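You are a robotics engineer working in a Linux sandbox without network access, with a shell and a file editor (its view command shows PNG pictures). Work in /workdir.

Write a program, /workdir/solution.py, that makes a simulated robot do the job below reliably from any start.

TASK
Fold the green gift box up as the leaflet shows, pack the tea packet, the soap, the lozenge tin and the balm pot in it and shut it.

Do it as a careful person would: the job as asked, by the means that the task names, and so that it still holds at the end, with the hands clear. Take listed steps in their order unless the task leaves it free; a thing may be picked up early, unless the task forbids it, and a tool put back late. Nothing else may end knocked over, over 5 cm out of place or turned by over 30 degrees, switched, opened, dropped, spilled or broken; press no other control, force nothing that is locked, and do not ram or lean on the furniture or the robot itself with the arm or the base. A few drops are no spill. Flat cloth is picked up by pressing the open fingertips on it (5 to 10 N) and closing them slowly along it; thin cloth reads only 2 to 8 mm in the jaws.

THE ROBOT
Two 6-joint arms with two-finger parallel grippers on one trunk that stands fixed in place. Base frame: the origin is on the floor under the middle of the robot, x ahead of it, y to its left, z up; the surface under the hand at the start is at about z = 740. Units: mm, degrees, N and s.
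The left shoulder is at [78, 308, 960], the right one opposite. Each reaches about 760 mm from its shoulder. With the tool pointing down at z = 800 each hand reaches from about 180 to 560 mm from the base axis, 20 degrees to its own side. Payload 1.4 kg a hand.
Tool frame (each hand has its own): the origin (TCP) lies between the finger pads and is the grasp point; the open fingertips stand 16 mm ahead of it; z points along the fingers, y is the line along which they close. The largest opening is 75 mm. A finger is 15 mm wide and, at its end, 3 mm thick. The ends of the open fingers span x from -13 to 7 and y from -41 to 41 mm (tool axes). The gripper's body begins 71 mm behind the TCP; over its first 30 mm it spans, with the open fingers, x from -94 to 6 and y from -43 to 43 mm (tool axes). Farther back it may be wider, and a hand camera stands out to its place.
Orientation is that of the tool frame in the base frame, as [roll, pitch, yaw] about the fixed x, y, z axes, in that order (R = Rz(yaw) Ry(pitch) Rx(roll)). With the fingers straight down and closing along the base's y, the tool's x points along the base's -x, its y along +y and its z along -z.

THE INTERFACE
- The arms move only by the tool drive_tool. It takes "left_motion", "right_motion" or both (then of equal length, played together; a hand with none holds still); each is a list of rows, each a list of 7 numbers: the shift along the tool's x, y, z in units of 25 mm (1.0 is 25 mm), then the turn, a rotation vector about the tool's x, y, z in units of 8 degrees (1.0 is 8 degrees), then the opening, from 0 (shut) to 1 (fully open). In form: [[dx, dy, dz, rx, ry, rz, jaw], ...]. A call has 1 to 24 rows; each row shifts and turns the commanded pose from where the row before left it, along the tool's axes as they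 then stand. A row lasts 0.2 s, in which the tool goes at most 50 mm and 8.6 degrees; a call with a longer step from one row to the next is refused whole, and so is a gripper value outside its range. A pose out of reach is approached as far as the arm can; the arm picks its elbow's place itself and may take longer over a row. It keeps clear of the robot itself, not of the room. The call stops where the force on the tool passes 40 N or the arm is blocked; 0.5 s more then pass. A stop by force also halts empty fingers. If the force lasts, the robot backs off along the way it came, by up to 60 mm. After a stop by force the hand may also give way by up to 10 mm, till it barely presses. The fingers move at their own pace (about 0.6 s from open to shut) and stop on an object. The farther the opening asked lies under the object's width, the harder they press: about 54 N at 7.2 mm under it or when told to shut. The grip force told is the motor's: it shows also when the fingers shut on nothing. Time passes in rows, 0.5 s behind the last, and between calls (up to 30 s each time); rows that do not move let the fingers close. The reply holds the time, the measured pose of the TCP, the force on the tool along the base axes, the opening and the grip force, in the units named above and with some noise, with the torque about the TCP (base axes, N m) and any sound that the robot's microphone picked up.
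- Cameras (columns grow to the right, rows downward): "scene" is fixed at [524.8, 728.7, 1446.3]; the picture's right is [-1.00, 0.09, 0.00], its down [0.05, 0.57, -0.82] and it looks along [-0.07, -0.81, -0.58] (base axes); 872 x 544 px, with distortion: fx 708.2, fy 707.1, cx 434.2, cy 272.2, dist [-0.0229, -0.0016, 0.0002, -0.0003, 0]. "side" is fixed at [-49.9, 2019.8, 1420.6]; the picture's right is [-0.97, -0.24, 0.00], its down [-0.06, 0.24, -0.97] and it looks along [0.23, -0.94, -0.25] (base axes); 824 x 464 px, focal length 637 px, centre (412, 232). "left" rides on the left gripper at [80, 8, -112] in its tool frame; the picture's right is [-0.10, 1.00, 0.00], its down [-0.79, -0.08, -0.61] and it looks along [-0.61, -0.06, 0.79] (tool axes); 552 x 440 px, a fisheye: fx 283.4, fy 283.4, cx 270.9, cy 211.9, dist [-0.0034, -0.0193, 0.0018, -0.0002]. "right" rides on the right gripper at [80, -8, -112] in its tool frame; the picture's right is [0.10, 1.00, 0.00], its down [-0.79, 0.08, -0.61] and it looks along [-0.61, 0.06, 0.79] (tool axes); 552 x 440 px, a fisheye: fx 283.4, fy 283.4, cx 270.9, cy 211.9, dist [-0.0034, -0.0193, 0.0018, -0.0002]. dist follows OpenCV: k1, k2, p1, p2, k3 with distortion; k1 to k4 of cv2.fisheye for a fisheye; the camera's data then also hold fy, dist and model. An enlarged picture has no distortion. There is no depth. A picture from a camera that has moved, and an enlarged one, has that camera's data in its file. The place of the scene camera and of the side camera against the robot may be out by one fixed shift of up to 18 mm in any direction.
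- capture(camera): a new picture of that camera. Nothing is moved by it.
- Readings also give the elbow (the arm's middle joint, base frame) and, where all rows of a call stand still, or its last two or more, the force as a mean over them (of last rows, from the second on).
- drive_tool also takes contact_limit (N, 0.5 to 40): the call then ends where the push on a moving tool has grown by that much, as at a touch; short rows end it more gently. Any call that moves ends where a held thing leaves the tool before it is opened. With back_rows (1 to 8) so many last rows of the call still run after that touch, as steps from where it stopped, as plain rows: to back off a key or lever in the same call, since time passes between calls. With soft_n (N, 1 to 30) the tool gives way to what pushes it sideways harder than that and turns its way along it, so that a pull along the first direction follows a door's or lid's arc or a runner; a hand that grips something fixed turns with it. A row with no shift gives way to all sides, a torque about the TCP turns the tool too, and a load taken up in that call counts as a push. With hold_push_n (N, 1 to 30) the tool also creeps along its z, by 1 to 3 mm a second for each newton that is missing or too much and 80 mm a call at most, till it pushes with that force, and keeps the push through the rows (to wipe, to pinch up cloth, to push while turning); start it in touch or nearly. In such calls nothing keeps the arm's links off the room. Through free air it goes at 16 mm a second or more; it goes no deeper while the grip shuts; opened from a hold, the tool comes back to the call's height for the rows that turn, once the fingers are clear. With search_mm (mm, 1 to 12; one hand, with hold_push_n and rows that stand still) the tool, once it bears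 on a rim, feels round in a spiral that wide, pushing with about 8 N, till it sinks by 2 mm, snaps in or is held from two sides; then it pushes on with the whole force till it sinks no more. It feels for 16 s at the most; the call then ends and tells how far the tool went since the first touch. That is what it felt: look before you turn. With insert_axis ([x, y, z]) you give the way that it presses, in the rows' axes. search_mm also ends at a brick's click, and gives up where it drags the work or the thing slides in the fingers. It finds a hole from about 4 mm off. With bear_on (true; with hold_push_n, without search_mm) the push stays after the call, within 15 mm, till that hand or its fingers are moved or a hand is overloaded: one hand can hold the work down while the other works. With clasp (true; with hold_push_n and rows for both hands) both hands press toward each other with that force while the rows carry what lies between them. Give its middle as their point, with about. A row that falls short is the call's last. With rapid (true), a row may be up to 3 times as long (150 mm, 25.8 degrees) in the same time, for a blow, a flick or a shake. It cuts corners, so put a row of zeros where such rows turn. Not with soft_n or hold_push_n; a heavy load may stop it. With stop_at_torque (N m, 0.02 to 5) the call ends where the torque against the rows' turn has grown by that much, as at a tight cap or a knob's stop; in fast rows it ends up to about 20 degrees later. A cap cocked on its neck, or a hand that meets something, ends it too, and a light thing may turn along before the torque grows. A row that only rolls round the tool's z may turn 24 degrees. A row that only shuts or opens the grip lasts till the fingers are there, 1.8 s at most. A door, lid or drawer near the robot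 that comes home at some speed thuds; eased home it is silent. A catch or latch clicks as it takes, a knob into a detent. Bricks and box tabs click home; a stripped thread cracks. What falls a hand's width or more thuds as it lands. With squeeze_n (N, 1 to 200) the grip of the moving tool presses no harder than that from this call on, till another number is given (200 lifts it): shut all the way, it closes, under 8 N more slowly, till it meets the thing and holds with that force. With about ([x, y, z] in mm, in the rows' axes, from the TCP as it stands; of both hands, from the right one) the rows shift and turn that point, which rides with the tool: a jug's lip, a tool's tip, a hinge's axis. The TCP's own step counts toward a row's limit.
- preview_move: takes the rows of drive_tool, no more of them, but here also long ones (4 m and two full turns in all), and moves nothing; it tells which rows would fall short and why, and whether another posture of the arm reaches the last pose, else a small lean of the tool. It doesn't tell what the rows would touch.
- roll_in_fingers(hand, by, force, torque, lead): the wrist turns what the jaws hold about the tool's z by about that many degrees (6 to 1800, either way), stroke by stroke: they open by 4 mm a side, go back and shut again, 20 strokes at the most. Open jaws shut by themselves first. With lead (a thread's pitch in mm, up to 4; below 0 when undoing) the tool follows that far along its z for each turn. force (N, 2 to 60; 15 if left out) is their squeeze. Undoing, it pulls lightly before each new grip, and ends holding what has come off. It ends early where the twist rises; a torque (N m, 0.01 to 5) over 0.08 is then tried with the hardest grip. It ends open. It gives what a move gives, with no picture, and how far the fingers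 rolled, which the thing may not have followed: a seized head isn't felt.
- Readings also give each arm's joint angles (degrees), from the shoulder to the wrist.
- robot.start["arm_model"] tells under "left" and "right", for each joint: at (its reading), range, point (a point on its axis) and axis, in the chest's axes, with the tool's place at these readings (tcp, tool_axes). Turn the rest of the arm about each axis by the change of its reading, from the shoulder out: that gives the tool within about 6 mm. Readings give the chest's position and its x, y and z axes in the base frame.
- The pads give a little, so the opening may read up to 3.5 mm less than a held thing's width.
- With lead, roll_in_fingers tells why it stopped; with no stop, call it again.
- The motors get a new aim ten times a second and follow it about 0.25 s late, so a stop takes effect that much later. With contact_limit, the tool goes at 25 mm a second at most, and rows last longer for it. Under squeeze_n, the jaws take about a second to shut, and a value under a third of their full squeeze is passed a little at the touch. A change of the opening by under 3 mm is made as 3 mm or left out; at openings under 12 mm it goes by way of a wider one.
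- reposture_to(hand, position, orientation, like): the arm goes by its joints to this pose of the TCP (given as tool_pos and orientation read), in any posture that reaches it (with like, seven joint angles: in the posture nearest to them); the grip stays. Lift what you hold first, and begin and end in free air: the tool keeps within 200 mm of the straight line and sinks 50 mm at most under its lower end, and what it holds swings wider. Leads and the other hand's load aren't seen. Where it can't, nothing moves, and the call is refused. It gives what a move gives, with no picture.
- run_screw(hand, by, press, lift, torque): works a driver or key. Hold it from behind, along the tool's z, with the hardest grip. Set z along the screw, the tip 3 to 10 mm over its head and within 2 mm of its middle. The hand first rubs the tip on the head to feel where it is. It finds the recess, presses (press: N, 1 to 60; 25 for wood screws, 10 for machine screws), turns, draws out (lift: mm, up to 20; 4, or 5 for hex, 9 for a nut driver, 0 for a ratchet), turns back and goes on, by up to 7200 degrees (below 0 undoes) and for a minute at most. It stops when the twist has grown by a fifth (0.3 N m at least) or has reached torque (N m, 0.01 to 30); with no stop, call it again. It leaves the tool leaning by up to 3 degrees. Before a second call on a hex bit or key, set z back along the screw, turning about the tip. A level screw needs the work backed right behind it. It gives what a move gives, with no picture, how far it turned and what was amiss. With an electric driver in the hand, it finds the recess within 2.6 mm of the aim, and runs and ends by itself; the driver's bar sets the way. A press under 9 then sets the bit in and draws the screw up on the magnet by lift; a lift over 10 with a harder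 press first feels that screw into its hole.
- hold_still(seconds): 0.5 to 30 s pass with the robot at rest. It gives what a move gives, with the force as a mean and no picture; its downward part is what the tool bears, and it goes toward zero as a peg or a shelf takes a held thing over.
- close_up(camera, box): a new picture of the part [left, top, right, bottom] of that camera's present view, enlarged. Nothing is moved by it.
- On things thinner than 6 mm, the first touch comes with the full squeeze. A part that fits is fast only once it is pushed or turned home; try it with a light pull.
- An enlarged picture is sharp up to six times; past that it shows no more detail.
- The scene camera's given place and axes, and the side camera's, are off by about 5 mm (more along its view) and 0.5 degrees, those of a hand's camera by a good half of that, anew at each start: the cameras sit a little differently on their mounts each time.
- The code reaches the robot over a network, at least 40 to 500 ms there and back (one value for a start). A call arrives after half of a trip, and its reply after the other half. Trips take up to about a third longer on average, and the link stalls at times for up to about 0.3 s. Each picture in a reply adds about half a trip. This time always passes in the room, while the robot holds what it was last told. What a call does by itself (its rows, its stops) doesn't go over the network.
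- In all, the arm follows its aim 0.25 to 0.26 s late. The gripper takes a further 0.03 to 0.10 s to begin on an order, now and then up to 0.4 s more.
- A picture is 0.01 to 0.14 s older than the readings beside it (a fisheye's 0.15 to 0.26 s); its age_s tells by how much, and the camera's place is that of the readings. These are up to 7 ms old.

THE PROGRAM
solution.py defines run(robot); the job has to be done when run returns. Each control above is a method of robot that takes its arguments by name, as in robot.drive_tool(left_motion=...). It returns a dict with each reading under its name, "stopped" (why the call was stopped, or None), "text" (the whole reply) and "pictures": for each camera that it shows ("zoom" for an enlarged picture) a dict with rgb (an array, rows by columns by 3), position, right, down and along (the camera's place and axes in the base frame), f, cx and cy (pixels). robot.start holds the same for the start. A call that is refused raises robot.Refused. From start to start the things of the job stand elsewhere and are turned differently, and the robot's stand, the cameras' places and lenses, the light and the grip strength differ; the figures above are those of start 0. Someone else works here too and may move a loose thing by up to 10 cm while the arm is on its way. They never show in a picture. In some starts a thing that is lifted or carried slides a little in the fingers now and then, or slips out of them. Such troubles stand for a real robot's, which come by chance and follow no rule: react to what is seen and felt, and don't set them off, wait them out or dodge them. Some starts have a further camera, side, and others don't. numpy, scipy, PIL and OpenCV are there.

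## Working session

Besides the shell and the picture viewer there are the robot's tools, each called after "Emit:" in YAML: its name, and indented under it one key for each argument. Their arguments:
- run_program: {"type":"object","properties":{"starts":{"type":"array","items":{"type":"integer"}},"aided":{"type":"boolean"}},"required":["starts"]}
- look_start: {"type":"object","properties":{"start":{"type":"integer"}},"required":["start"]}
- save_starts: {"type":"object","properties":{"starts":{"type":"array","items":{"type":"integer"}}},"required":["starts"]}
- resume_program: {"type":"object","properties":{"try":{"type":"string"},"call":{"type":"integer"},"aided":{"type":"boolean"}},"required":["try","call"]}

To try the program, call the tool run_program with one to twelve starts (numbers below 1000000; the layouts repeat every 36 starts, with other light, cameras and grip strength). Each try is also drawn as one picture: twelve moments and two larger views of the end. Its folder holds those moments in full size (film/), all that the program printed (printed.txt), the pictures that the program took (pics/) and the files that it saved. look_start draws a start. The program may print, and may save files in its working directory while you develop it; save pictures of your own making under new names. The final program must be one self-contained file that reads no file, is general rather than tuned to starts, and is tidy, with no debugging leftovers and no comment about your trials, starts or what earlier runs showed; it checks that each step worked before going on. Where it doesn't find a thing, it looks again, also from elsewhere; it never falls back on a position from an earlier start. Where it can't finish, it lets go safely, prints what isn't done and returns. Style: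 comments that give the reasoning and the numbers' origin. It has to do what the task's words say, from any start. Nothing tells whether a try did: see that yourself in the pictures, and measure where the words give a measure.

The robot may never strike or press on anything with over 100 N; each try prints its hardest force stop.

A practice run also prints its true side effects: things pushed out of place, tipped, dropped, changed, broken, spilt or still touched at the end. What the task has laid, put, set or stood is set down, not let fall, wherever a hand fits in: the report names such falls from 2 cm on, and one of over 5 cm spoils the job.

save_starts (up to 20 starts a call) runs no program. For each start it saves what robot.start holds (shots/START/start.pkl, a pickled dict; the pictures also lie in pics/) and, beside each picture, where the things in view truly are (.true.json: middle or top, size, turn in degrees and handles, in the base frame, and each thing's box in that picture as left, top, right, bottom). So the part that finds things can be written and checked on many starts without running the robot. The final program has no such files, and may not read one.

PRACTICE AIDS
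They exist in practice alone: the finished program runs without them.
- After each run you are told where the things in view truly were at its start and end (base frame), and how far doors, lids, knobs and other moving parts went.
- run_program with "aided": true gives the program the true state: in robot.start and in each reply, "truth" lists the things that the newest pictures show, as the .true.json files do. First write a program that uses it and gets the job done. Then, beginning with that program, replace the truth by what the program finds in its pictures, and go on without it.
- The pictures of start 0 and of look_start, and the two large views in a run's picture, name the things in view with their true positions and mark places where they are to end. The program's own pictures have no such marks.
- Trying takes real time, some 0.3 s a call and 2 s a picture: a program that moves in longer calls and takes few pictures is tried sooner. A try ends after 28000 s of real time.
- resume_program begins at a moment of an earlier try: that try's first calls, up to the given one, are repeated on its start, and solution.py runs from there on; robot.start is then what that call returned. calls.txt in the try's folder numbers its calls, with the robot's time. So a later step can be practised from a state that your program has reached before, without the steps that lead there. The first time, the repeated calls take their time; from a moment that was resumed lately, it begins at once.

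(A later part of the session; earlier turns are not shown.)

```bash
cd /workdir; ls src; wc -l src/*.py; cat src/mk src/lg
```

```text
a_core.py
b_box.py
c_see.py
d_job.py
e1.py
e2.py
e3.py
e4.py
e5.py
lg
mk
mos.py
off.py
t1.py
t2.py
t3.py
y_draw.py
z_dev.py
  350 src/a_core.py
  130 src/b_box.py
  406 src/c_see.py
  339 src/d_job.py
   10 src/e1.py
   28 src/e2.py
   19 src/e3.py
    3 src/e4.py
   25 src/e5.py
   16 src/mos.py
   17 src/off.py
    8 src/t1.py
   19 src/t2.py
   11 src/t3.py
   32 src/y_draw.py
   69 src/z_dev.py
 1482 total
#!/usr/bin/env python3
# mk script.py [run# mark] -> solution.py (dev build)
import sys,glob,base64,zlib,pickle,py_compile
s=''.join(open(f).read() for f in sorted(glob.glob('/workdir/src/[a-z]_*.py')))+open('/workdir/src/'+sys.argv[1]).read()
ck=None
if len(sys.argv)>2:
    m=sys.argv[3]; f=glob.glob(f'/workdir/runs/{sys.argv[2]}*/'+(f'k{int(m):04d}.pk' if m.isdigit() else f'ck_{m}.pk'))[0]; b=open(f,'rb').read(); b=pickle.loads(b)[0] if m.isdigit() else b; ck=base64.b64encode(zlib.compress(b)).decode(); print('resume',f.split('/')[-2],pickle.loads(b)['n'])
open('/workdir/solution.py','w').write(s+f'\nCHECK={ck!r}\n'); py_compile.compile('/workdir/solution.py',doraise=True)
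#!/bin/bash
cd /workdir; n=$(ls runs | sort -V | tail -1 | cut -d_ -f1); for d in $(ls -d runs/${1:-$n}* | sort -V); do echo "== $d"; grep -v -E "${X:-NOTHING}" $d/log.txt | awk -v all=$A 'all || !/ look / || /ERR|FAILED|PLACE/' | grep -v -E "^ +[~^]+$" | cut -c1-200; tail -3 $d/printed.txt; done
```

```bash
cd /workdir/src; cat a_core.py b_box.py
```

```text
"""Fold the gift box, pack the four goods and shut it."""
from collections import namedtuple

import cv2
import numpy as np
from scipy.optimize import least_squares
from scipy.spatial.transform import Rotation

TABLE = 740.0   # height of the table top, from the task
HALF = 0.8      # half the card's thickness: the jaws read 1.6 mm on it
UP = np.array([0.0, 0.0, 1.0])


class Trouble(Exception):
    """A step could not be done; the text says which."""


# --------------------------------------------------------------------------
# Poses (4 x 4 matrices; mm and degrees)
# --------------------------------------------------------------------------

def unit(v):
    v = np.asarray(v, float)
    return v / (np.linalg.norm(v, axis=-1, keepdims=True) + 1e-12)


def sin(degrees):
    return np.sin(np.radians(degrees))


def cos(degrees):
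    return np.cos(np.radians(degrees))


def acos(value):
    return np.degrees(np.arccos(np.clip(value, -1, 1)))


def asin(value):
    return 90 - acos(value)


def heading(x, y):
    return np.degrees(np.arctan2(y, x))


def wrap(degrees, period=360.0):
    return (degrees + period / 2) % period - period / 2


def shift(x, y, z):
    pose = np.eye(4)
    pose[:3, 3] = x, y, z
    return pose


def turn(vector, about=(0, 0, 0)):
    """The turn by a rotation vector about a point."""
    pose = np.eye(4)
    pose[:3, :3] = cv2.Rodrigues(np.radians(np.asarray(vector, float)))[0]
    pose[:3, 3] = about - pose[:3, :3] @ about
    return pose


def turn_of(pose):
    return Rotation.from_matrix(pose[:3, :3]).as_rotvec(degrees=True)


def frame(x, y, z, origin=(0, 0, 0)):
    """The pose with these axes, made square since given axes are rounded."""
    u, _, v = np.linalg.svd(np.column_stack([x, y, z]))
    pose = shift(*origin)
    pose[:3, :3] = u @ v
    return pose


def inv(pose):
    return np.linalg.inv(pose)


def apply(pose, points):
    return np.asarray(points, float) @ pose[:3, :3].T + pose[:3, 3]


def between(a, b, part):
    pose = a @ turn(turn_of(inv(a) @ b) * part)
    pose[:3, 3] += (b - a)[:3, 3] * part
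    return pose


def gap(a, b):
    """Distance and angle between two poses."""
    return np.linalg.norm((b - a)[:3, 3]), np.linalg.norm(turn_of(inv(a) @ b))


def nudge(values, about=(0, 0, 0)):
    """A small shift (first three values) and turn (last three)."""
    return shift(*values[:3]) @ turn(values[3:], about)


def twists(points, directions):
    """Per degree about each axis: how the origin shifts, and the turn in radians."""
    spin = np.radians(np.atleast_2d(directions))
    return np.hstack([np.cross(points, spin), spin])


def nudge_twists(about):
    return np.vstack([np.eye(3, 6), twists(about, np.eye(3))])


# --------------------------------------------------------------------------
# The arms
# --------------------------------------------------------------------------

TIP = np.array([3.0, 0.0, 16.0])   # foremost point of the rounded fingertips
WIDE = 75.0                        # largest opening
WORK = np.array([400.0, -200.0, TABLE])   # any point amid the work: pivot of corrections

# A point of a path: the tool's true pose, the opening (None: as before), and
# the force that the point `at` of the tool is to exert there.
Way = namedtuple("Way", "pose jaw force at", defaults=(None, (0, 0, 0), TIP))


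def placed(pose, way):
    """A way point that is given in the axes of `pose`, in the axes outside it."""
    return way._replace(pose=pose @ way.pose, force=pose[:3, :3] @ way.force)


def lifted(way, height):
    """The way point in free air that far above a given one."""
    return Way(shift(0, 0, height) @ way.pose, way.jaw, at=way.at)


class Arm:
    """One arm: its kinematics, its errors, and what it was last told."""

    JOINTS = [0, 1, 3, 4, 5, 6]   # the third of the seven readings is always zero
    # Nm per radian, from the joints' lag against the force read while pressing:
    # 80 and 10 in the motors, less a tenth for the links' own give.
    STIFFNESS = np.array([73.0, 73, 72, 9.5, 8.8, 8.8])
    # Degrees by which friction leaves each joint short of its command.
    FRICTION = np.array([0.2, 0.35, 0.3, 0.3, 0.2, 0.25])
    # Facing ahead with the upper arm upright and the hand straight down.
    SQUARE = np.array([0.0, 0, 90, 90, 90, 0])

    def __init__(self, name, start):
        self.name = name
        model = start["arm_model"][name]
        chest = np.round(start["chest position"])
        self.home = np.array(model["at"])[self.JOINTS]
        self.limits = np.array(model["range"], float)[self.JOINTS].T
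        self.limits[0, 2] = 24   # the elbow is straight at 14; keep some bend in hand
        self.points = np.array(model["point"])[self.JOINTS] + chest
        self.axes = unit(np.array(model["axis"])[self.JOINTS])
        self.tool = frame(*model["tool_axes"], np.array(model["tcp"]) + chest)
        tool, (_, shoulder, elbow, wrist, cross, _), axes = self.chain(self.SQUARE)
        self.mirror = np.sign(axes[0, 2])   # the left arm's joints count the other way round
        self.shoulder = shoulder - self.points[0]
        self.links = np.linalg.norm(elbow - shoulder), np.linalg.norm(wrist - elbow), wrist[2] - cross[2]
        self.crook = heading(*(wrist - elbow)[::2])
        self.cross = apply(inv(tool), wrist - UP * self.links[2])   # where the last two axes meet
        self.offsets = np.zeros(6)   # true joint angles less their readings
        self.footing = np.eye(4)     # what is left of the error beside those
        self.sag = np.zeros(6)       # steady lag of the joints in free air
        self.note(start)
        self.restart()
        self.jaw = min(WIDE, self.width)

    def chain(self, joints):
        """The tool's pose, and a point and the direction of each joint's axis."""
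        pose, points, axes = np.eye(4), [], []
        for point, axis, angle in zip(self.points, self.axes, joints - self.home):
            points.append(apply(pose, point))
            axes.append(pose[:3, :3] @ axis)
            pose = pose @ turn(axis * angle, point)
        return pose @ self.tool, np.array(points), np.array(axes)

    def solve(self, pose):
        """Joint angles for a pose, or for a stack of them, whatever their limits."""
        upper, fore, drop = self.links
        x, y, z = (pose[..., :3, :3] @ self.cross + pose[..., :3, 3] - self.points[0]).T
        facing = heading(x, y)
        ahead = Rotation.from_rotvec(np.multiply.outer(-facing, UP), degrees=True)
        pitch, lean, roll = (ahead * Rotation.from_matrix(pose[..., :3, :3] * [-1, 1, -1])
                             ).as_euler("YXZ", degrees=True).T
        out = np.hypot(x, y) + drop * sin(pitch) - self.shoulder[0]
        up = z + drop * cos(pitch) - self.shoulder[2]
        bend = acos((out ** 2 + up ** 2 - upper ** 2 - fore ** 2) / (2 * upper * fore))
        lift = heading(up, out) - heading(upper + fore * cos(bend), fore * sin(bend))
        elbow = bend + self.crook
        return np.stack([self.mirror * facing, lift, elbow, pitch - lift - elbow + 180,
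                         90 - self.mirror * lean, -self.mirror * roll], -1)

    def note(self, reply):
        """Take in the readings of a reply."""
        self.reading = shift(*reply[self.name + "_tool_pos"])
        self.reading[:3, :3] = Rotation.from_euler(
            "xyz", reply[self.name + "_orientation"], degrees=True).as_matrix()
        self.joints = self.solve(self.reading)
        self.width = reply[self.name + "_gripper_width"]
        self.grip = reply[self.name + "_finger_force"]
        self.force = np.array(reply[self.name + "_wrist_force"])

    def restart(self):
        """At the start and after a stop the commanded pose is the measured one."""
        self.command = self.reading
        self.drag = np.zeros(6)   # the friction that the command makes up for
        self.way = Way(self.pose)

    @property
    def pose(self):
        return self.footing @ self.chain(self.joints + self.offsets)[0]

    def posture(self, pose):
        """The joints' readings at which the tool truly has a pose."""
        return self.solve(inv(self.footing) @ pose) - self.offsets

    def levers(self, way):
        """Each joint's torque (N m) per newton along each axis."""
        pose, points, axes = self.chain(self.solve(way.pose))
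        return np.cross(axes, apply(pose, way.at) - points) / 1000

    def strain(self, way):
        """The joints are springs: degrees to command beyond their place for a force."""
        return np.degrees(self.levers(way) @ way.force / self.STIFFNESS)

    @property
    def lag(self):
        """From the working point of the tool to where it should be."""
        return apply(self.way.pose, self.way.at) - apply(self.pose, self.way.at)

    def missing_force(self):
        """The force that the lag stands for."""
        levers = self.levers(self.way)
        return np.linalg.solve(1000 * levers.T / self.STIFFNESS @ levers + 0.5 * np.eye(3), self.lag)

    def margin(self, joints):
        """Degrees to the nearest limit of a joint."""
        return np.minimum(joints - self.limits[0], self.limits[1] - joints).min(-1)

    def reaches(self, *ways):
        return all(self.margin(self.posture(way.pose) + strain) > 3
                   for way in ways for strain in (0, self.strain(way)))

    def outward(self, point):
        """The level direction from this arm's shoulder to a point."""
        return unit((point - self.points[0]) * [1, 1, 0])

    def aim(self, way):
        """Go on to a way point; gives the pose to command for it."""
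        joints = self.posture(way.pose)
        self.drag = np.clip(self.drag + joints - self.posture(self.way.pose), -self.FRICTION, self.FRICTION)
        self.way, self.jaw = way, way.jaw
        return self.chain(np.clip(joints + self.strain(way) + self.drag + self.sag, *self.limits))[0]

    def steps(self, ways, speed, spin):
        """Way points one row apart, at most `speed` mm and `spin` degrees."""
        last, steps = self.way._replace(jaw=self.jaw), []
        for way in ways:
            way = way._replace(jaw=last.jaw if way.jaw is None else way.jaw)
            far, angle = gap(last.pose, way.pose)
            # The joints take up a load at different paces: over 6 N a row the tip skids.
            push = np.linalg.norm(np.subtract(way.force, last.force))
            count = max(1, int(np.ceil(max(far / speed, angle / spin, push / 6) - 1e-6)))
            for part in np.arange(1, count + 1) / count:
                steps.append(Way(between(last.pose, way.pose, part), *(
                    np.multiply(a, 1 - part) + np.multiply(b, part) for a, b in zip(last[1:], way[1:]))))
            last = way
        return steps


class Rig:
    """Moves the arms along paths given as true poses."""

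    def __init__(self, robot):
        self.robot = robot
        self.left, self.right = (Arm(name, robot.start) for name in ("left", "right"))
        self.arms = (self.left, self.right)
        self.heard = ""   # the text of the last move's replies, for the sounds in it

    def note(self, reply):
        for arm in self.arms:
            arm.note(reply)
        self.heard += reply["text"]

    def move(self, arm, *ways, **options):
        return self.move_both({arm: ways}, **options)

    def move_both(self, paths, speed=40.0, spin=8.0, **options):
        """Play the arms' paths together. False where the move was stopped."""
        self.heard = ""
        steps = {arm: arm.steps(ways, speed, spin) for arm, ways in paths.items()}
        rows = {arm: [] for arm in paths}
        for index in range(max(map(len, steps.values()))):
            aims = {arm: arm.aim(ways[min(index, len(ways) - 1)]) for arm, ways in steps.items()}
            # The interface refuses rows of over 50 mm or 8.6 degrees.
            parts = 1 + int(max(np.divide(gap(arm.command, aims[arm]), (49, 8.5)).max()
                                for arm in paths))
            for arm in paths:
                for left in range(parts, 0, -1):
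                    pose = between(arm.command, aims[arm], 1 / left)
                    step, arm.command = inv(arm.command) @ pose, pose
                    row = np.r_[step[:3, 3] / 25, turn_of(step) / 8, np.clip(arm.jaw / WIDE, 0, 1)]
                    rows[arm].append(row.tolist())
        for first in range(0, len(rows[arm]), 24):
            motions = {arm.name + "_motion": rows[arm][first:first + 24] for arm in paths}
            reply = self.robot.drive_tool(**motions, **options)
            self.note(reply)
            if reply["stopped"] or "out of reach" in reply["text"]:
                for arm in paths:
                    arm.restart()
                return False
        return True

    def follow(self, arm, *ways, most=4.0, **options):
        """Keep to a path under an unknown load, making up for up to `most` N of it as it shows."""
        for way in ways:
            for _ in range(4):
                if not self.move(arm, way._replace(force=way.force + arm.load), **options):
                    return False
                arm.load = arm.load + 0.7 * arm.missing_force()
                arm.load *= most / max(most, np.linalg.norm(arm.load))
                if np.linalg.norm(arm.lag) < 6:
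                    break
        return True

    def settle(self, arm, within=1.5):
        """In free air: take out what the tool still lies off its way point."""
        for _ in range(2):
            if gap(arm.pose, arm.way.pose)[0] < within:
                return
            arm.sag = np.clip(arm.sag + 0.7 * (arm.posture(arm.way.pose) - arm.joints), -2, 2)
            self.move(arm, arm.way)

    def route(self, arm, goal, height):
        """Way points up to `height`, across and down to the goal."""
        if arm.margin(arm.posture(goal.pose)) < 0:
            raise Trouble(f"the {arm.name} hand does not reach {np.round(goal.pose[:3, 3])}")
        ends = [shift(0, 0, max(0.0, height - pose[2, 3])) @ pose for pose in (arm.way.pose, goal.pose)]
        here, there = map(arm.solve, ends)
        ways = [Way(ends[0])] if ends[0][2, 3] > arm.way.pose[2, 3] + 1 else []
        # Turning as the joints would keeps the wrist's roll within its range.
        count = 1 + int(np.abs(there - here).max() / 40)
        for part in np.arange(1, count + 1) / count:
            pose = arm.chain(here + (there - here) * part)[0]
            pose[:3, 3] = between(*ends, part)[:3, 3]
            ways.append(Way(pose, goal.jaw))
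        return ways + [goal]


# --------------------------------------------------------------------------
# The blank
# --------------------------------------------------------------------------
# Its own axes: origin amid the base, y toward the lid, z up. The outlines were
# measured in close-ups of the flat blank. A fold's angle is 0 when flat and 90
# in the finished box.

Panel = namedtuple("Panel", "parent hinge out outline")


def make_panels():
    """Each panel's parent, the middle of its fold, the way it points, its outline."""
    def both(half):
        return half + [(-x, y) for x, y in half[::-1]]

    panels = {
        "base": (None, (0, 0), (1, 0), both([(86.3, -75.6), (86.3, 75.6)])),
        "front": ("base", (0, -75.6), (0, -1), both([(87.2, -124), (87.2, -75.6)])),
        "top": ("front", (0, -124), (0, -1), both([(84.3, -130), (84.3, -124)])),
        "inner": ("top", (0, -130), (0, -1), both(
            [(28.7, -176.7), (31, -179.4), (63, -179.4), (65.3, -176.7), (80.5, -176.7),
             (84.3, -130)])),
        "back": ("base", (0, 75.6), (0, 1), both([(87.2, 75.6), (87.2, 124.3)])),
        "lid": ("back", (0, 124.3), (0, 1), both([(82.4, 124.3), (82.4, 267.3)])),
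        "tuck": ("lid", (0, 267.3), (0, 1), both([(77.4, 267.3), (66.5, 308.6)])),
    }
    for side, s in (("right ", 1), ("left ", -1)):
        for name, parent, (x, y), out, outline in (
            ("side", "base", (86.3, 0), (s, 0),
             [(86.3, -72.7), (134.6, -72.7), (134.6, 72.7), (86.3, 72.7)]),
            ("front ear", side + "side", (110, -72.7), (0, -1),
             [(88.4, -132.8), (123, -132.8), (132.5, -113.7), (132.5, -72.7), (88.4, -72.7)]),
            ("back ear", side + "side", (110, 72.7), (0, 1),
             [(88.4, 72.7), (132.5, 72.7), (132.5, 108.5), (123, 127.8), (88.4, 127.8)]),
            ("wing", "lid", (82.4, 210), (s, 0),
             [(82.4, 130), (88, 132), (95, 137), (104, 146), (115, 160), (124.4, 175),
              (124.4, 245.3), (82.4, 260.6)]),
        ):
            panels[side + name] = (parent, (s * x, y), out, [(s * u, v) for u, v in outline][::s])
    return {name: Panel(parent, np.r_[hinge, 0.0], np.r_[out, 0.0], np.array(outline, float))
            for name, (parent, hinge, out, outline) in panels.items()}


PANELS = make_panels()
NAMES = list(PANELS)
FOLDS = NAMES[1:]
# The two slots in the base, clockwise since they are holes.
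SLOTS = [np.array([(a, -72.2), (a, -67.8), (b, -67.8), (b, -72.2)])
         for a, b in ((30, 63), (-63, -30))]


def lineage(name):
    """The folds between the base and a panel."""
    return [] if name == "base" else lineage(PANELS[name].parent) + [name]


MOVED_BY = np.array([[fold in lineage(name) for fold in FOLDS] for name in NAMES])


def within(outline, points):
    """Which points lie inside a polygon."""
    a, b = outline, np.roll(outline, -1, 0)
    x, y = points[:, 0, None], points[:, 1, None]
    across = (a[:, 1] > y) != (b[:, 1] > y)
    reach = a[:, 0] + (b[:, 0] - a[:, 0]) * (y - a[:, 1]) / (b[:, 1] - a[:, 1] + 1e-12)
    return (across & (x < reach)).sum(1) % 2 == 1


def cut_edges(spacing=4.0):
    """Points on all cut edges of the flat blank, their outward normals and panels."""
    points, normals, owners = [], [], []
    for owner, outline in [*enumerate(p.outline for p in PANELS.values()), *((0, s) for s in SLOTS)]:
        for a, b in zip(outline, np.roll(outline, -1, 0)):
            count = int((np.linalg.norm(b - a) - 2) / spacing)
            along = unit(b - a)
            for k in range(count):
                points.append([*((a + b) / 2 + along * spacing * (k - (count - 1) / 2)), 0])
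                normals.append([along[1], -along[0], 0])
                owners.append(owner)
    points, normals, owners = map(np.array, (points, normals, owners))
    beside = points + 0.3 * normals
    joined = (np.any([within(panel.outline, beside) for panel in PANELS.values()], 0)
              & ~np.any([within(slot, beside) for slot in SLOTS], 0))
    return points[~joined], normals[~joined], owners[~joined]


EDGE_POINTS, EDGE_NORMALS, EDGE_OWNERS = cut_edges()


def panel_poses(pose, angles):
    """For each panel, the pose that takes its flat outline to where it is."""
    poses = {"base": pose}
    for name, angle in zip(FOLDS, angles):
        panel = PANELS[name]
        poses[name] = poses[panel.parent] @ turn(np.cross(panel.out, UP) * angle, panel.hinge)
    return np.array(list(poses.values()))


def showing_edges(poses, eye, focal, chosen):
    """Of the chosen edge points, those at which green ends as seen from `eye`.

    That is where no panel hides the point, and either no panel lies behind it
    or the card's brown core shows at least a pixel wide. Gives the points, the
    directions along their edges, and their indices.
    """
    index = np.flatnonzero(chosen)
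    own = poses[EDGE_OWNERS[index]]
    points = np.einsum("nij,nj->ni", own[:, :3, :3], EDGE_POINTS[index]) + own[:, :3, 3]
    normals = np.einsum("nij,nj->ni", own[:, :3, :3], EDGE_NORMALS[index])
    sight = unit(eye - points)
    slant = (own[:, :3, 2] * sight).sum(1)
    faces = own[:, :3, 2] * np.sign(slant)[:, None]
    points = points + HALF * faces
    per_mm = focal / np.linalg.norm(eye - points, axis=1)
    core = 2 * HALF * (normals * sight).sum(1) * per_mm > 1
    along = np.cross(faces, normals)
    beside = points + unit(np.cross(along, sight)) * (2 / per_mm)[:, None]
    hidden = np.abs(slant) < 0.1   # a face seen edge-on shows no green
    backed = np.zeros(len(index), bool)
    for k, (pose, panel) in enumerate(zip(poses, PANELS.values())):
        start, ends = (eye - pose[:3, 3]) @ pose[:3, :3], (beside - pose[:3, 3]) @ pose[:3, :3]
        part = start[2] / (start[2] - ends[:, 2] + 1e-9)
        hit = within(panel.outline, start + (ends - start) * part[:, None])
        hit &= (part > 0) & (EDGE_OWNERS[index] != k)
        hidden |= hit & (part < 1.01)
        backed |= hit
    shows = ~hidden & (core | ~backed)
    return points[shows], along[shows], index[shows]
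```

```bash
cd /workdir/src; cat c_see.py
```

```text
# --------------------------------------------------------------------------
# Pictures
# --------------------------------------------------------------------------

# One open finger's outline in its hand's picture, as lines in tool axes with the
# number of points to take on each; averaged from pictures of both hands.
FINGER_LINES = [((6.7, 57.3, -45.7), (6.1, 44.2, -12.9), 10),
                ((6.1, 44.2, -12.9), (5.5, 40.2, 12.8), 8),
                ((4.9, 39.6, 15.7), (4.3, 38.0, 15.9), 3),
                ((2.5, 37.5, 15.9), (-7.4, 37.0, 13.7), 3),
                ((-7.4, 37.0, 13.7), (-41.1, 38.1, -28.2), 12)]


def corners(xs, ys, zs):
    return [(x, y, z) for x in xs for y in ys for z in zs]


def hand_parts(width):
    """Corners (tool axes) of the two fingers, the gripper's body and the wrist."""
    fingers = [corners((-9, 6), (s * width / 2, s * (width / 2 + 3)), [16])
               + corners((-62, 7), (s * width / 2, s * (width / 2 + 23)), (-54, -70)) for s in (1, -1)]
    return [np.array(part, float) for part in (
        *fingers, corners((-100, 7), (-62, 62), (-70, -90)),
        corners((-85, 0), (-42, 42), (-90, -260)))]


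class Picture:
    """A picture and its lens. `pose` is the camera's as given, until it is corrected."""

    DIRECTIONS = 12   # edge directions told apart

    def __init__(self, data, arm=None):
        self.data, self.arm = data, arm
        self.rgb = np.asarray(data["rgb"], np.float32)
        self.given = frame(data["right"], data["down"], data["along"], data["position"])
        self.pose = self.given
        self.clear = np.ones(self.rgb.shape[:2], np.uint8)   # 0 where the robot is in the way
        self.green = cv2.GaussianBlur(self.rgb[..., 1] - self.rgb[..., 0], (0, 0), 0.6)
        # The card has a fifth to a third more green than red; wood has less.
        self.card = ((self.green > 0.14 * self.rgb[..., 1] + 2)
                     & (self.rgb[..., 1] > 0.95 * self.rgb[..., 2]))

    def pixels(self, points, pose=None):
        """Columns and rows at which points of the base frame show."""
        pose = self.pose if pose is None else pose
        x, y, z = np.moveaxis((points - pose[:3, 3]) @ pose[:3, :3], -1, 0)
        data = self.data
        k = data.get("dist")
        if data.get("model") == "fisheye":
            off = np.hypot(x, y) + 1e-9
            angle = np.minimum(np.arctan2(off, z), 1.7)
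            scale = angle * np.polyval([*k[3::-1], 1], angle ** 2) / off
        else:
            scale = 1 / np.maximum(z, 1.0)
            if k is not None:
                scale *= np.polyval([k[1], k[0], 1], np.minimum((x * x + y * y) * scale ** 2, 2))
        return np.stack([data["f"] * x * scale + data["cx"] - 0.5,
                         data.get("fy", data["f"]) * y * scale + data["cy"] - 0.5], -1)

    def per_mm(self, points):
        return self.data["f"] / np.linalg.norm(points - self.pose[:3, 3], axis=-1)

    def edge_pixels(self, points, along, pose=None):
        """Where edge points show, and the edges' normals in the picture."""
        at = self.pixels(points, pose)
        run = unit(self.pixels(points + 0.1 * along, pose) - at)
        return at, np.stack([-run[..., 1], run[..., 0]], -1)

    @staticmethod
    def sample(image, at):
        """The image at a grid of pixels, 0 outside it."""
        at = at.astype(np.float32)
        return cv2.remap(image, at[..., 0], at[..., 1], cv2.INTER_LINEAR)

    def cells(self, at):
        """Rows and columns for looking pixels up; what is outside goes to the border."""
        size = self.clear.shape
        return tuple(np.clip(np.round(at[..., 1 - k]), 0, size[k] - 1).astype(int) for k in (0, 1))

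    def mask_robot(self, arms):
        """Mark the border and what the hands and forearms hide."""
        self.clear[:] = 1
        for arm in arms:
            pose = arm.pose
            _, points, _ = arm.chain(arm.joints + arm.offsets)
            cube = np.array(corners(*[(-35, 35)] * 3))
            links = [np.vstack([points[k] + cube, points[k + 1] + cube]) for k in (1, 2)]
            for part in [apply(pose, part) for part in hand_parts(arm.width)] + links:
                # Midpoints too, since a fisheye bends straight edges.
                part = ((part[:, None] + part) / 2).reshape(-1, 3)
                part = part[unit(part - self.pose[:3, 3]) @ self.pose[:3, 2] > 0.1]
                if len(part) > 2:
                    cv2.fillConvexPoly(self.clear, cv2.convexHull(self.pixels(part).astype(np.int32)), 0)
        if self.data.get("model") == "fisheye":
            rows, columns = np.indices(self.clear.shape)
            # The corners beyond this radius are black.
            self.clear[np.hypot(columns - self.data["cx"], rows - self.data["cy"]) > self.data["f"]] = 0
        self.clear = cv2.erode(self.clear, np.ones((9, 9)), borderValue=0)

    def map_edges(self):
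        """For each direction, every pixel's distance to where green ends that way."""
        near = np.ones((5, 5), np.uint8)
        level = np.maximum(cv2.dilate(self.green, near), 6) / (cv2.dilate(np.uint8(self.card), near) + 1e-6)
        fall = [-cv2.Sobel(self.green, cv2.CV_32F, *order) / 8 / level for order in ((1, 0), (0, 1))]
        # An edge loses at least a sixth of the green from one pixel to the next.
        edges = cv2.Canny(*(np.int16(1000 * np.clip(f, -5, 5)) for f in fall), 130, 190, L2gradient=True) > 0
        facing = heading(*fall)
        step = 360 / self.DIRECTIONS
        self.distances = np.array([
            cv2.distanceTransform(np.uint8(~(edges & (np.abs(wrap(facing - k * step)) < step))), cv2.DIST_L2, 3)
            for k in range(self.DIRECTIONS)])

    def edge_distance(self, at, normals):
        """Distance to the nearest like edge, and whether the place can be seen."""
        direction = np.round(heading(normals[..., 0], normals[..., 1]) * self.DIRECTIONS / 360)
        cells = self.cells(at)
        return self.distances[(direction.astype(int) % self.DIRECTIONS, *cells)], self.clear[cells] > 0

    def steepest_fall(self, image, at, normals, reach):
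        """Along each normal: where the image falls most, and its values before and after."""
        steps = np.arange(-reach - 1.5, reach + 1.6, 0.25)
        profile = self.sample(image, at[:, None] + normals[:, None] * steps[:, None])
        fall = cv2.blur(profile[:, 3:-9] - profile[:, 9:-3], (3, 1))
        best, rows = fall.argmax(1), np.arange(len(at))
        return steps[6:-6][best], profile[rows, best], profile[rows, best + 12]


def find_mount(picture, mount):
    """A hand camera's true place on its hand, from the outline of the open fingers.

    None where they do not stand out dark against what lies behind them.
    """
    points, along = [], []
    for a, b, count in FINGER_LINES:
        points += [np.add(a, np.subtract(b, a) * (k + 0.5) / count) for k in range(count)]
        along += [unit(np.subtract(b, a))] * count
    points = np.vstack([points, np.multiply(points, (1, -1, 1))])
    along = np.vstack([along, np.multiply(along, (-1, 1, -1))])
    darkness, error = -picture.rgb.max(2), np.zeros(6)
    for reach in (22, 12, 6, 3, 2):
        at, normals = picture.edge_pixels(points, along, mount @ nudge(error))
        offset, inside, outside = picture.steepest_fall(darkness, at, normals, reach)
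        found, sharp = at + normals * offset[:, None], outside < 1.2 * inside - 3

        def misses(values):
            miss = ((picture.pixels(points, mount @ nudge(values)) - found) * normals).sum(1)
            return np.r_[miss * sharp, values[:3] / 8, values[3:] / 0.6]

        fit = least_squares(misses, error, loss="cauchy", f_scale=max(0.5, reach / 5))
        error = fit.x
    return mount @ nudge(error) if np.mean(sharp & (np.abs(fit.fun[:-6]) < 1)) > 0.8 else None


# --------------------------------------------------------------------------
# Following the blank, and the arms' errors along with it
# --------------------------------------------------------------------------

class Tracker:
    """A Kalman filter that is fed the blank's edges as the cameras show them.

    The hands lie up to 15 mm and 5 degrees off their readings. The blank is a
    known shape on a known plane, so every picture of it also tells about those
    errors, and they are part of the state.
    """

    PLACE = slice(0, 3)     # the base's x, y and heading
    ANGLES = slice(3, 17)   # the folds
    SCENE = slice(17, 23)   # the scene camera's shift and turn
    # For each arm: six joint offsets, six values of passing play, its footing.
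    ARMS = {"left": 23, "right": 41}
    PLAY = np.array([0.2, 0.2, 0.25, 0.4, 0.4, 0.4])   # scatter between pictures, degrees

    def __init__(self, rig):
        self.rig = rig
        self.state = np.zeros(59)
        arm = np.r_[[1.0, 1.5, 2, 2, 2.5, 2], self.PLAY, [2.0] * 3, [0.4] * 3]
        self.spread = np.diag(np.r_[[20.0, 20, 4], [0.3] * 14, [12.0] * 3, [0.5] * 3, arm, arm] ** 2)
        pictures = rig.robot.start["pictures"]
        self.given_mounts = {arm.name: inv(arm.reading) @ Picture(pictures[arm.name]).given
                             for arm in rig.arms}
        self.mounts = {}

    @property
    def pose(self):
        x, y, yaw = self.state[self.PLACE]
        return shift(x, y, TABLE + HALF) @ turn(UP * yaw)

    def poses(self):
        return panel_poses(self.pose, self.state[self.ANGLES])

    def angle(self, fold):
        return self.state[3 + FOLDS.index(fold)]

    def doubt(self, fold):
        return np.sqrt(self.spread.diagonal()[3 + FOLDS.index(fold)])

    def fold_frame(self, fold):
        """Origin amid the fold, y along it, x the way its flap points when flat."""
        panel = PANELS[fold]
        return (self.poses()[NAMES.index(panel.parent)]
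                @ frame(panel.out, np.cross(UP, panel.out), UP, panel.hinge))

    def forget(self, first, values, doubts):
        part = slice(first, first + len(values))
        self.state[part] = values
        self.spread[part, :] = self.spread[:, part] = 0
        self.spread[part, part] = np.diag(np.square(doubts))

    def expect(self, fold, angle=None, doubt=3.0):
        """Say what a fold's angle should be after a move (None: as it was)."""
        self.forget(3 + FOLDS.index(fold), [self.angle(fold) if angle is None else angle], [doubt])

    def expect_place(self, pose=None, doubt=8.0):
        """Say where the base should be after a move (None: where it was)."""
        pose = self.pose if pose is None else pose
        self.forget(0, [*pose[:2, 3], heading(*pose[:2, 0])], [doubt, doubt, doubt / 3])

    def place_cameras(self, *pictures):
        """Pass the state on to the arms and the pictures.

        Each picture also learns which part of the state moves its camera, and how.
        """
        for arm in self.rig.arms:
            errors = self.state[self.ARMS[arm.name]:]
            arm.offsets, arm.footing = errors[:6] + errors[6:12], nudge(errors[12:18], WORK)
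        for picture in pictures:
            arm = picture.arm
            if arm is None:
                picture.pose = nudge(self.state[self.SCENE], picture.given[:3, 3]) @ picture.given
                picture.part, picture.twists = self.SCENE, nudge_twists(picture.pose[:3, 3])
                continue
            given = self.given_mounts[arm.name]
            joints = arm.solve(picture.given @ inv(given))
            tool, points, axes = arm.chain(joints + arm.offsets)
            picture.pose = arm.footing @ tool @ self.mounts.get(arm.name, given)
            picture.part = slice(self.ARMS[arm.name], self.ARMS[arm.name] + 18)
            picture.twists = np.vstack([twists(points, axes)] * 2 + [nudge_twists(WORK)])

    def prepare(self, data, arm=None):
        picture = Picture(data, arm)
        if arm and arm.name not in self.mounts and arm.width > WIDE - 0.6:
            mount = find_mount(picture, self.given_mounts[arm.name])
            if mount is not None:
                self.mounts[arm.name] = mount
        self.place_cameras(picture)
        picture.mask_robot(self.rig.arms)
        return picture

    def capture(self, arm=None):
        """A new picture from an arm's camera, or else from the scene camera."""
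        name = arm.name if arm else "scene"
        return self.prepare(self.rig.robot.capture(camera=name)["pictures"][name], arm)

    def close_up(self, points):
        """The part of the scene camera's view that holds the points, enlarged."""
        whole = Picture(self.rig.robot.start["pictures"]["scene"])
        self.place_cameras(whole)
        at, size = whole.pixels(points), np.array(whole.clear.shape[::-1])
        low = np.clip(at.min(0) - 20, 0, size - 60)
        box = [int(v) for v in (*low, *np.clip(at.max(0) + 20, low + 50, size - 1))]
        return self.prepare(self.rig.robot.close_up(camera="scene", box=box)["pictures"]["zoom"])

    def outline(self):
        """All corners of all panels."""
        return np.vstack([apply(pose, np.c_[panel.outline, np.zeros(len(panel.outline))])
                          for pose, panel in zip(self.poses(), PANELS.values())])

    def look(self, *arms, scene=False):
        """Take pictures and learn from them. False where they do not fit the blank."""
        pictures = [self.capture(arm) for arm in arms]
        return self.learn(pictures + [self.close_up(self.outline())] if scene else pictures)

    def edges(self, picture, chosen=True):
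        return showing_edges(self.poses(), picture.pose[:3, 3], picture.data["f"],
                             np.broadcast_to(chosen, len(EDGE_OWNERS)))

    def find_flat_blank(self, picture):
        """Match the flat outline to the green in a plan view. Gives the share that fits."""
        cell = 5.0
        x, y = np.meshgrid(np.arange(-250, 1150, cell), np.arange(-950, 950, cell))
        at = picture.pixels(np.stack([x, y, np.full_like(x, TABLE)], -1))
        # Green speaks for the blank, bare table against it, hidden places say nothing.
        plan = picture.sample(np.float32(np.where(picture.card, 1, -1) * picture.clear), at)
        best = (-np.inf,)
        for yaw in range(0, 360, 3):
            stencil = np.zeros((131, 131), np.float32)
            for panel in PANELS.values():
                outline = panel.outline @ turn(UP * yaw)[:2, :2].T / cell + 65
                cv2.fillPoly(stencil, [np.int32(np.round(outline))], 1)
            _, score, _, (column, row) = cv2.minMaxLoc(cv2.matchTemplate(plan, stencil, cv2.TM_CCORR))
            best = max(best, (score / stencil.sum(), x[0, column + 65], y[row + 65, 0], yaw))
        self.forget(0, best[1:], [15, 15, 3])
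        return best[0]

    def search_place(self, pictures, chosen, reach):
        """Slide and turn the model over the table to where most chosen edges agree."""
        steps = np.linspace(-1, 1, 13)
        slides = np.array(corners(steps, steps, [0.0]))
        while reach > 2:
            turns = [turn(UP * step * reach / 3, self.pose[:3, 3]) for step in steps]
            # Where the edges leave a choice, the smaller change wins.
            scores = -2 * (np.square(slides).sum(1) + np.square(steps)[:, None])
            for picture in pictures:
                points, along, _ = self.edges(picture, chosen)
                normals = picture.edge_pixels(points, along)[1]
                slack = 1.5 + reach / 5 * picture.per_mm(points)
                for row, turned in zip(scores, turns):
                    distance, clear = picture.edge_distance(
                        picture.pixels(apply(turned, points) + reach * slides[:, None]), normals)
                    row += (np.maximum(0, 1 - distance / slack) * clear).sum(1)
            spin, slide = np.unravel_index(scores.argmax(), scores.shape)
            self.state[self.PLACE] += reach * np.r_[slides[slide, :2], steps[spin] / 3]
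            reach /= 4

    def search_angle(self, pictures, k, chosen, doubt):
        """Swing fold k to where most of the chosen edges agree."""
        expected, step = self.state[3 + k], max(1.0, doubt / 8)
        best = (-np.inf, expected)
        for angle in np.arange(max(-20, expected - 3 * doubt), min(170, expected + 3 * doubt), step):
            self.state[3 + k] = angle
            score = -((angle - expected) / doubt) ** 2
            for picture in pictures:
                points, along, _ = self.edges(picture, chosen)
                distance, clear = picture.edge_distance(*picture.edge_pixels(points, along))
                slack = 1.5 + (1 + step / 2) * picture.per_mm(points)
                score += (np.maximum(-0.2, 1 - distance / slack) * clear).sum()
            best = max(best, (score, angle))
        self.state[3 + k] = best[1]

    def measure(self, picture, reach):
        """Pixels from the model's edges to the picture's (nan: none), their slopes and panels."""
        points, along, index = self.edges(picture)
        at, normals = picture.edge_pixels(points, along)
        seen = picture.clear[picture.cells(at)] > 0
        points, index, at, normals = points[seen], index[seen], at[seen], normals[seen]
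        slope = np.zeros((len(points), len(self.state)))
        if not seen.any():
            return np.zeros(0), slope, index
        offset, inside, outside = picture.steepest_fall(picture.green, at, normals, reach)
        offset[(inside < 5) | (outside > 0.5 * inside)] = np.nan
        pull = np.stack([((picture.pixels(points + 0.1 * e) - at) * normals).sum(1) * 10
                         for e in np.eye(3)], 1)
        wrench = np.hstack([pull, np.cross(points, pull)])
        folds = np.array([self.fold_frame(fold) for fold in FOLDS])
        slope[:, self.PLACE] = wrench @ nudge_twists(self.pose[:3, 3])[[0, 1, 5]].T
        slope[:, self.ANGLES] = (wrench @ twists(folds[:, :3, 3], -folds[:, :3, 1]).T
                                 * MOVED_BY[EDGE_OWNERS[index]])
        slope[:, picture.part] = -wrench @ picture.twists.T
        return offset, slope, EDGE_OWNERS[index]

    def fit(self, pictures):
        """Move the state to the pictures. Gives its new spread, and for each panel
        how many of its edge points should show and how many do."""
        self.place_cameras(*pictures)
        before, weight = self.state.copy(), np.linalg.inv(self.spread)

        # Coarse: the place from the panels that are known, then the others in turn.
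        doubts = np.sqrt(self.spread.diagonal()[self.ANGLES])
        unsure = doubts > 4
        drift, camera = np.eye(len(self.state), 2), pictures[0].twists
        drift[pictures[0].part] = -(camera[:, :3] + np.cross(camera[:, 3:], self.pose[:3, 3]))[:, :2]
        reach = 3 * np.sqrt((drift.T @ self.spread @ drift).diagonal().max())
        self.search_place(pictures, ~(MOVED_BY & unsure).any(1)[EDGE_OWNERS], max(reach, 6))
        for k in np.flatnonzero(unsure):
            unsure[k] = False
            panels = MOVED_BY[:, k] & ~(MOVED_BY & unsure).any(1)
            self.search_angle(pictures, k, panels[EDGE_OWNERS], doubts[k])

        # Fine: Gauss-Newton steps on the distances to the edges, in pixels.
        for reach in (8, 6, 4, 3, 2, 2, 2):
            offset, slope, owners = map(np.concatenate, zip(*(self.measure(p, reach) for p in pictures)))
            trust = np.nan_to_num(1 / (1 + (offset / (reach / 3)) ** 2))
            total = weight + slope.T @ (slope * trust[:, None])
            self.state += np.linalg.solve(
                total, slope.T @ np.nan_to_num(trust * offset) + weight @ (before - self.state))
            self.place_cameras(*pictures)
        return (np.linalg.inv(total), np.bincount(owners, minlength=len(NAMES)),
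                np.bincount(owners, np.abs(offset) < 1.2, len(NAMES)))

    def learn(self, pictures):
        """Learn from pictures. False, with nothing changed, where they do not fit the blank."""
        for picture in pictures:
            picture.map_edges()
            if picture.arm:
                self.forget(self.ARMS[picture.arm.name] + 6, np.zeros(6), self.PLAY)
        state, spread = self.state.copy(), self.spread.copy()
        best, doubted = None, set()
        while True:
            after, shown, found = self.fit(pictures)
            if best is None or found.sum() > best[3].sum() + 3:
                best = self.state, after, shown, found
            # A panel whose edges are missing is not where it was thought to be.
            missing = {fold for fold, n, k in zip(FOLDS, shown[1:], found[1:]) if n >= 8 and k < 0.45 * n}
            self.state = state.copy()
            if missing <= doubted or found.sum() < 0.3 * shown.sum():
                break
            doubted |= missing
            for fold in doubted:
                self.expect(fold, doubt=35)
        fits = best[3].sum() >= max(25, 0.55 * best[2].sum())
        self.state, self.spread = best[:2] if fits else (state, spread)
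        self.agreement = int(best[3].sum()), int(best[2].sum())
        self.place_cameras(*pictures)
        return fits
```

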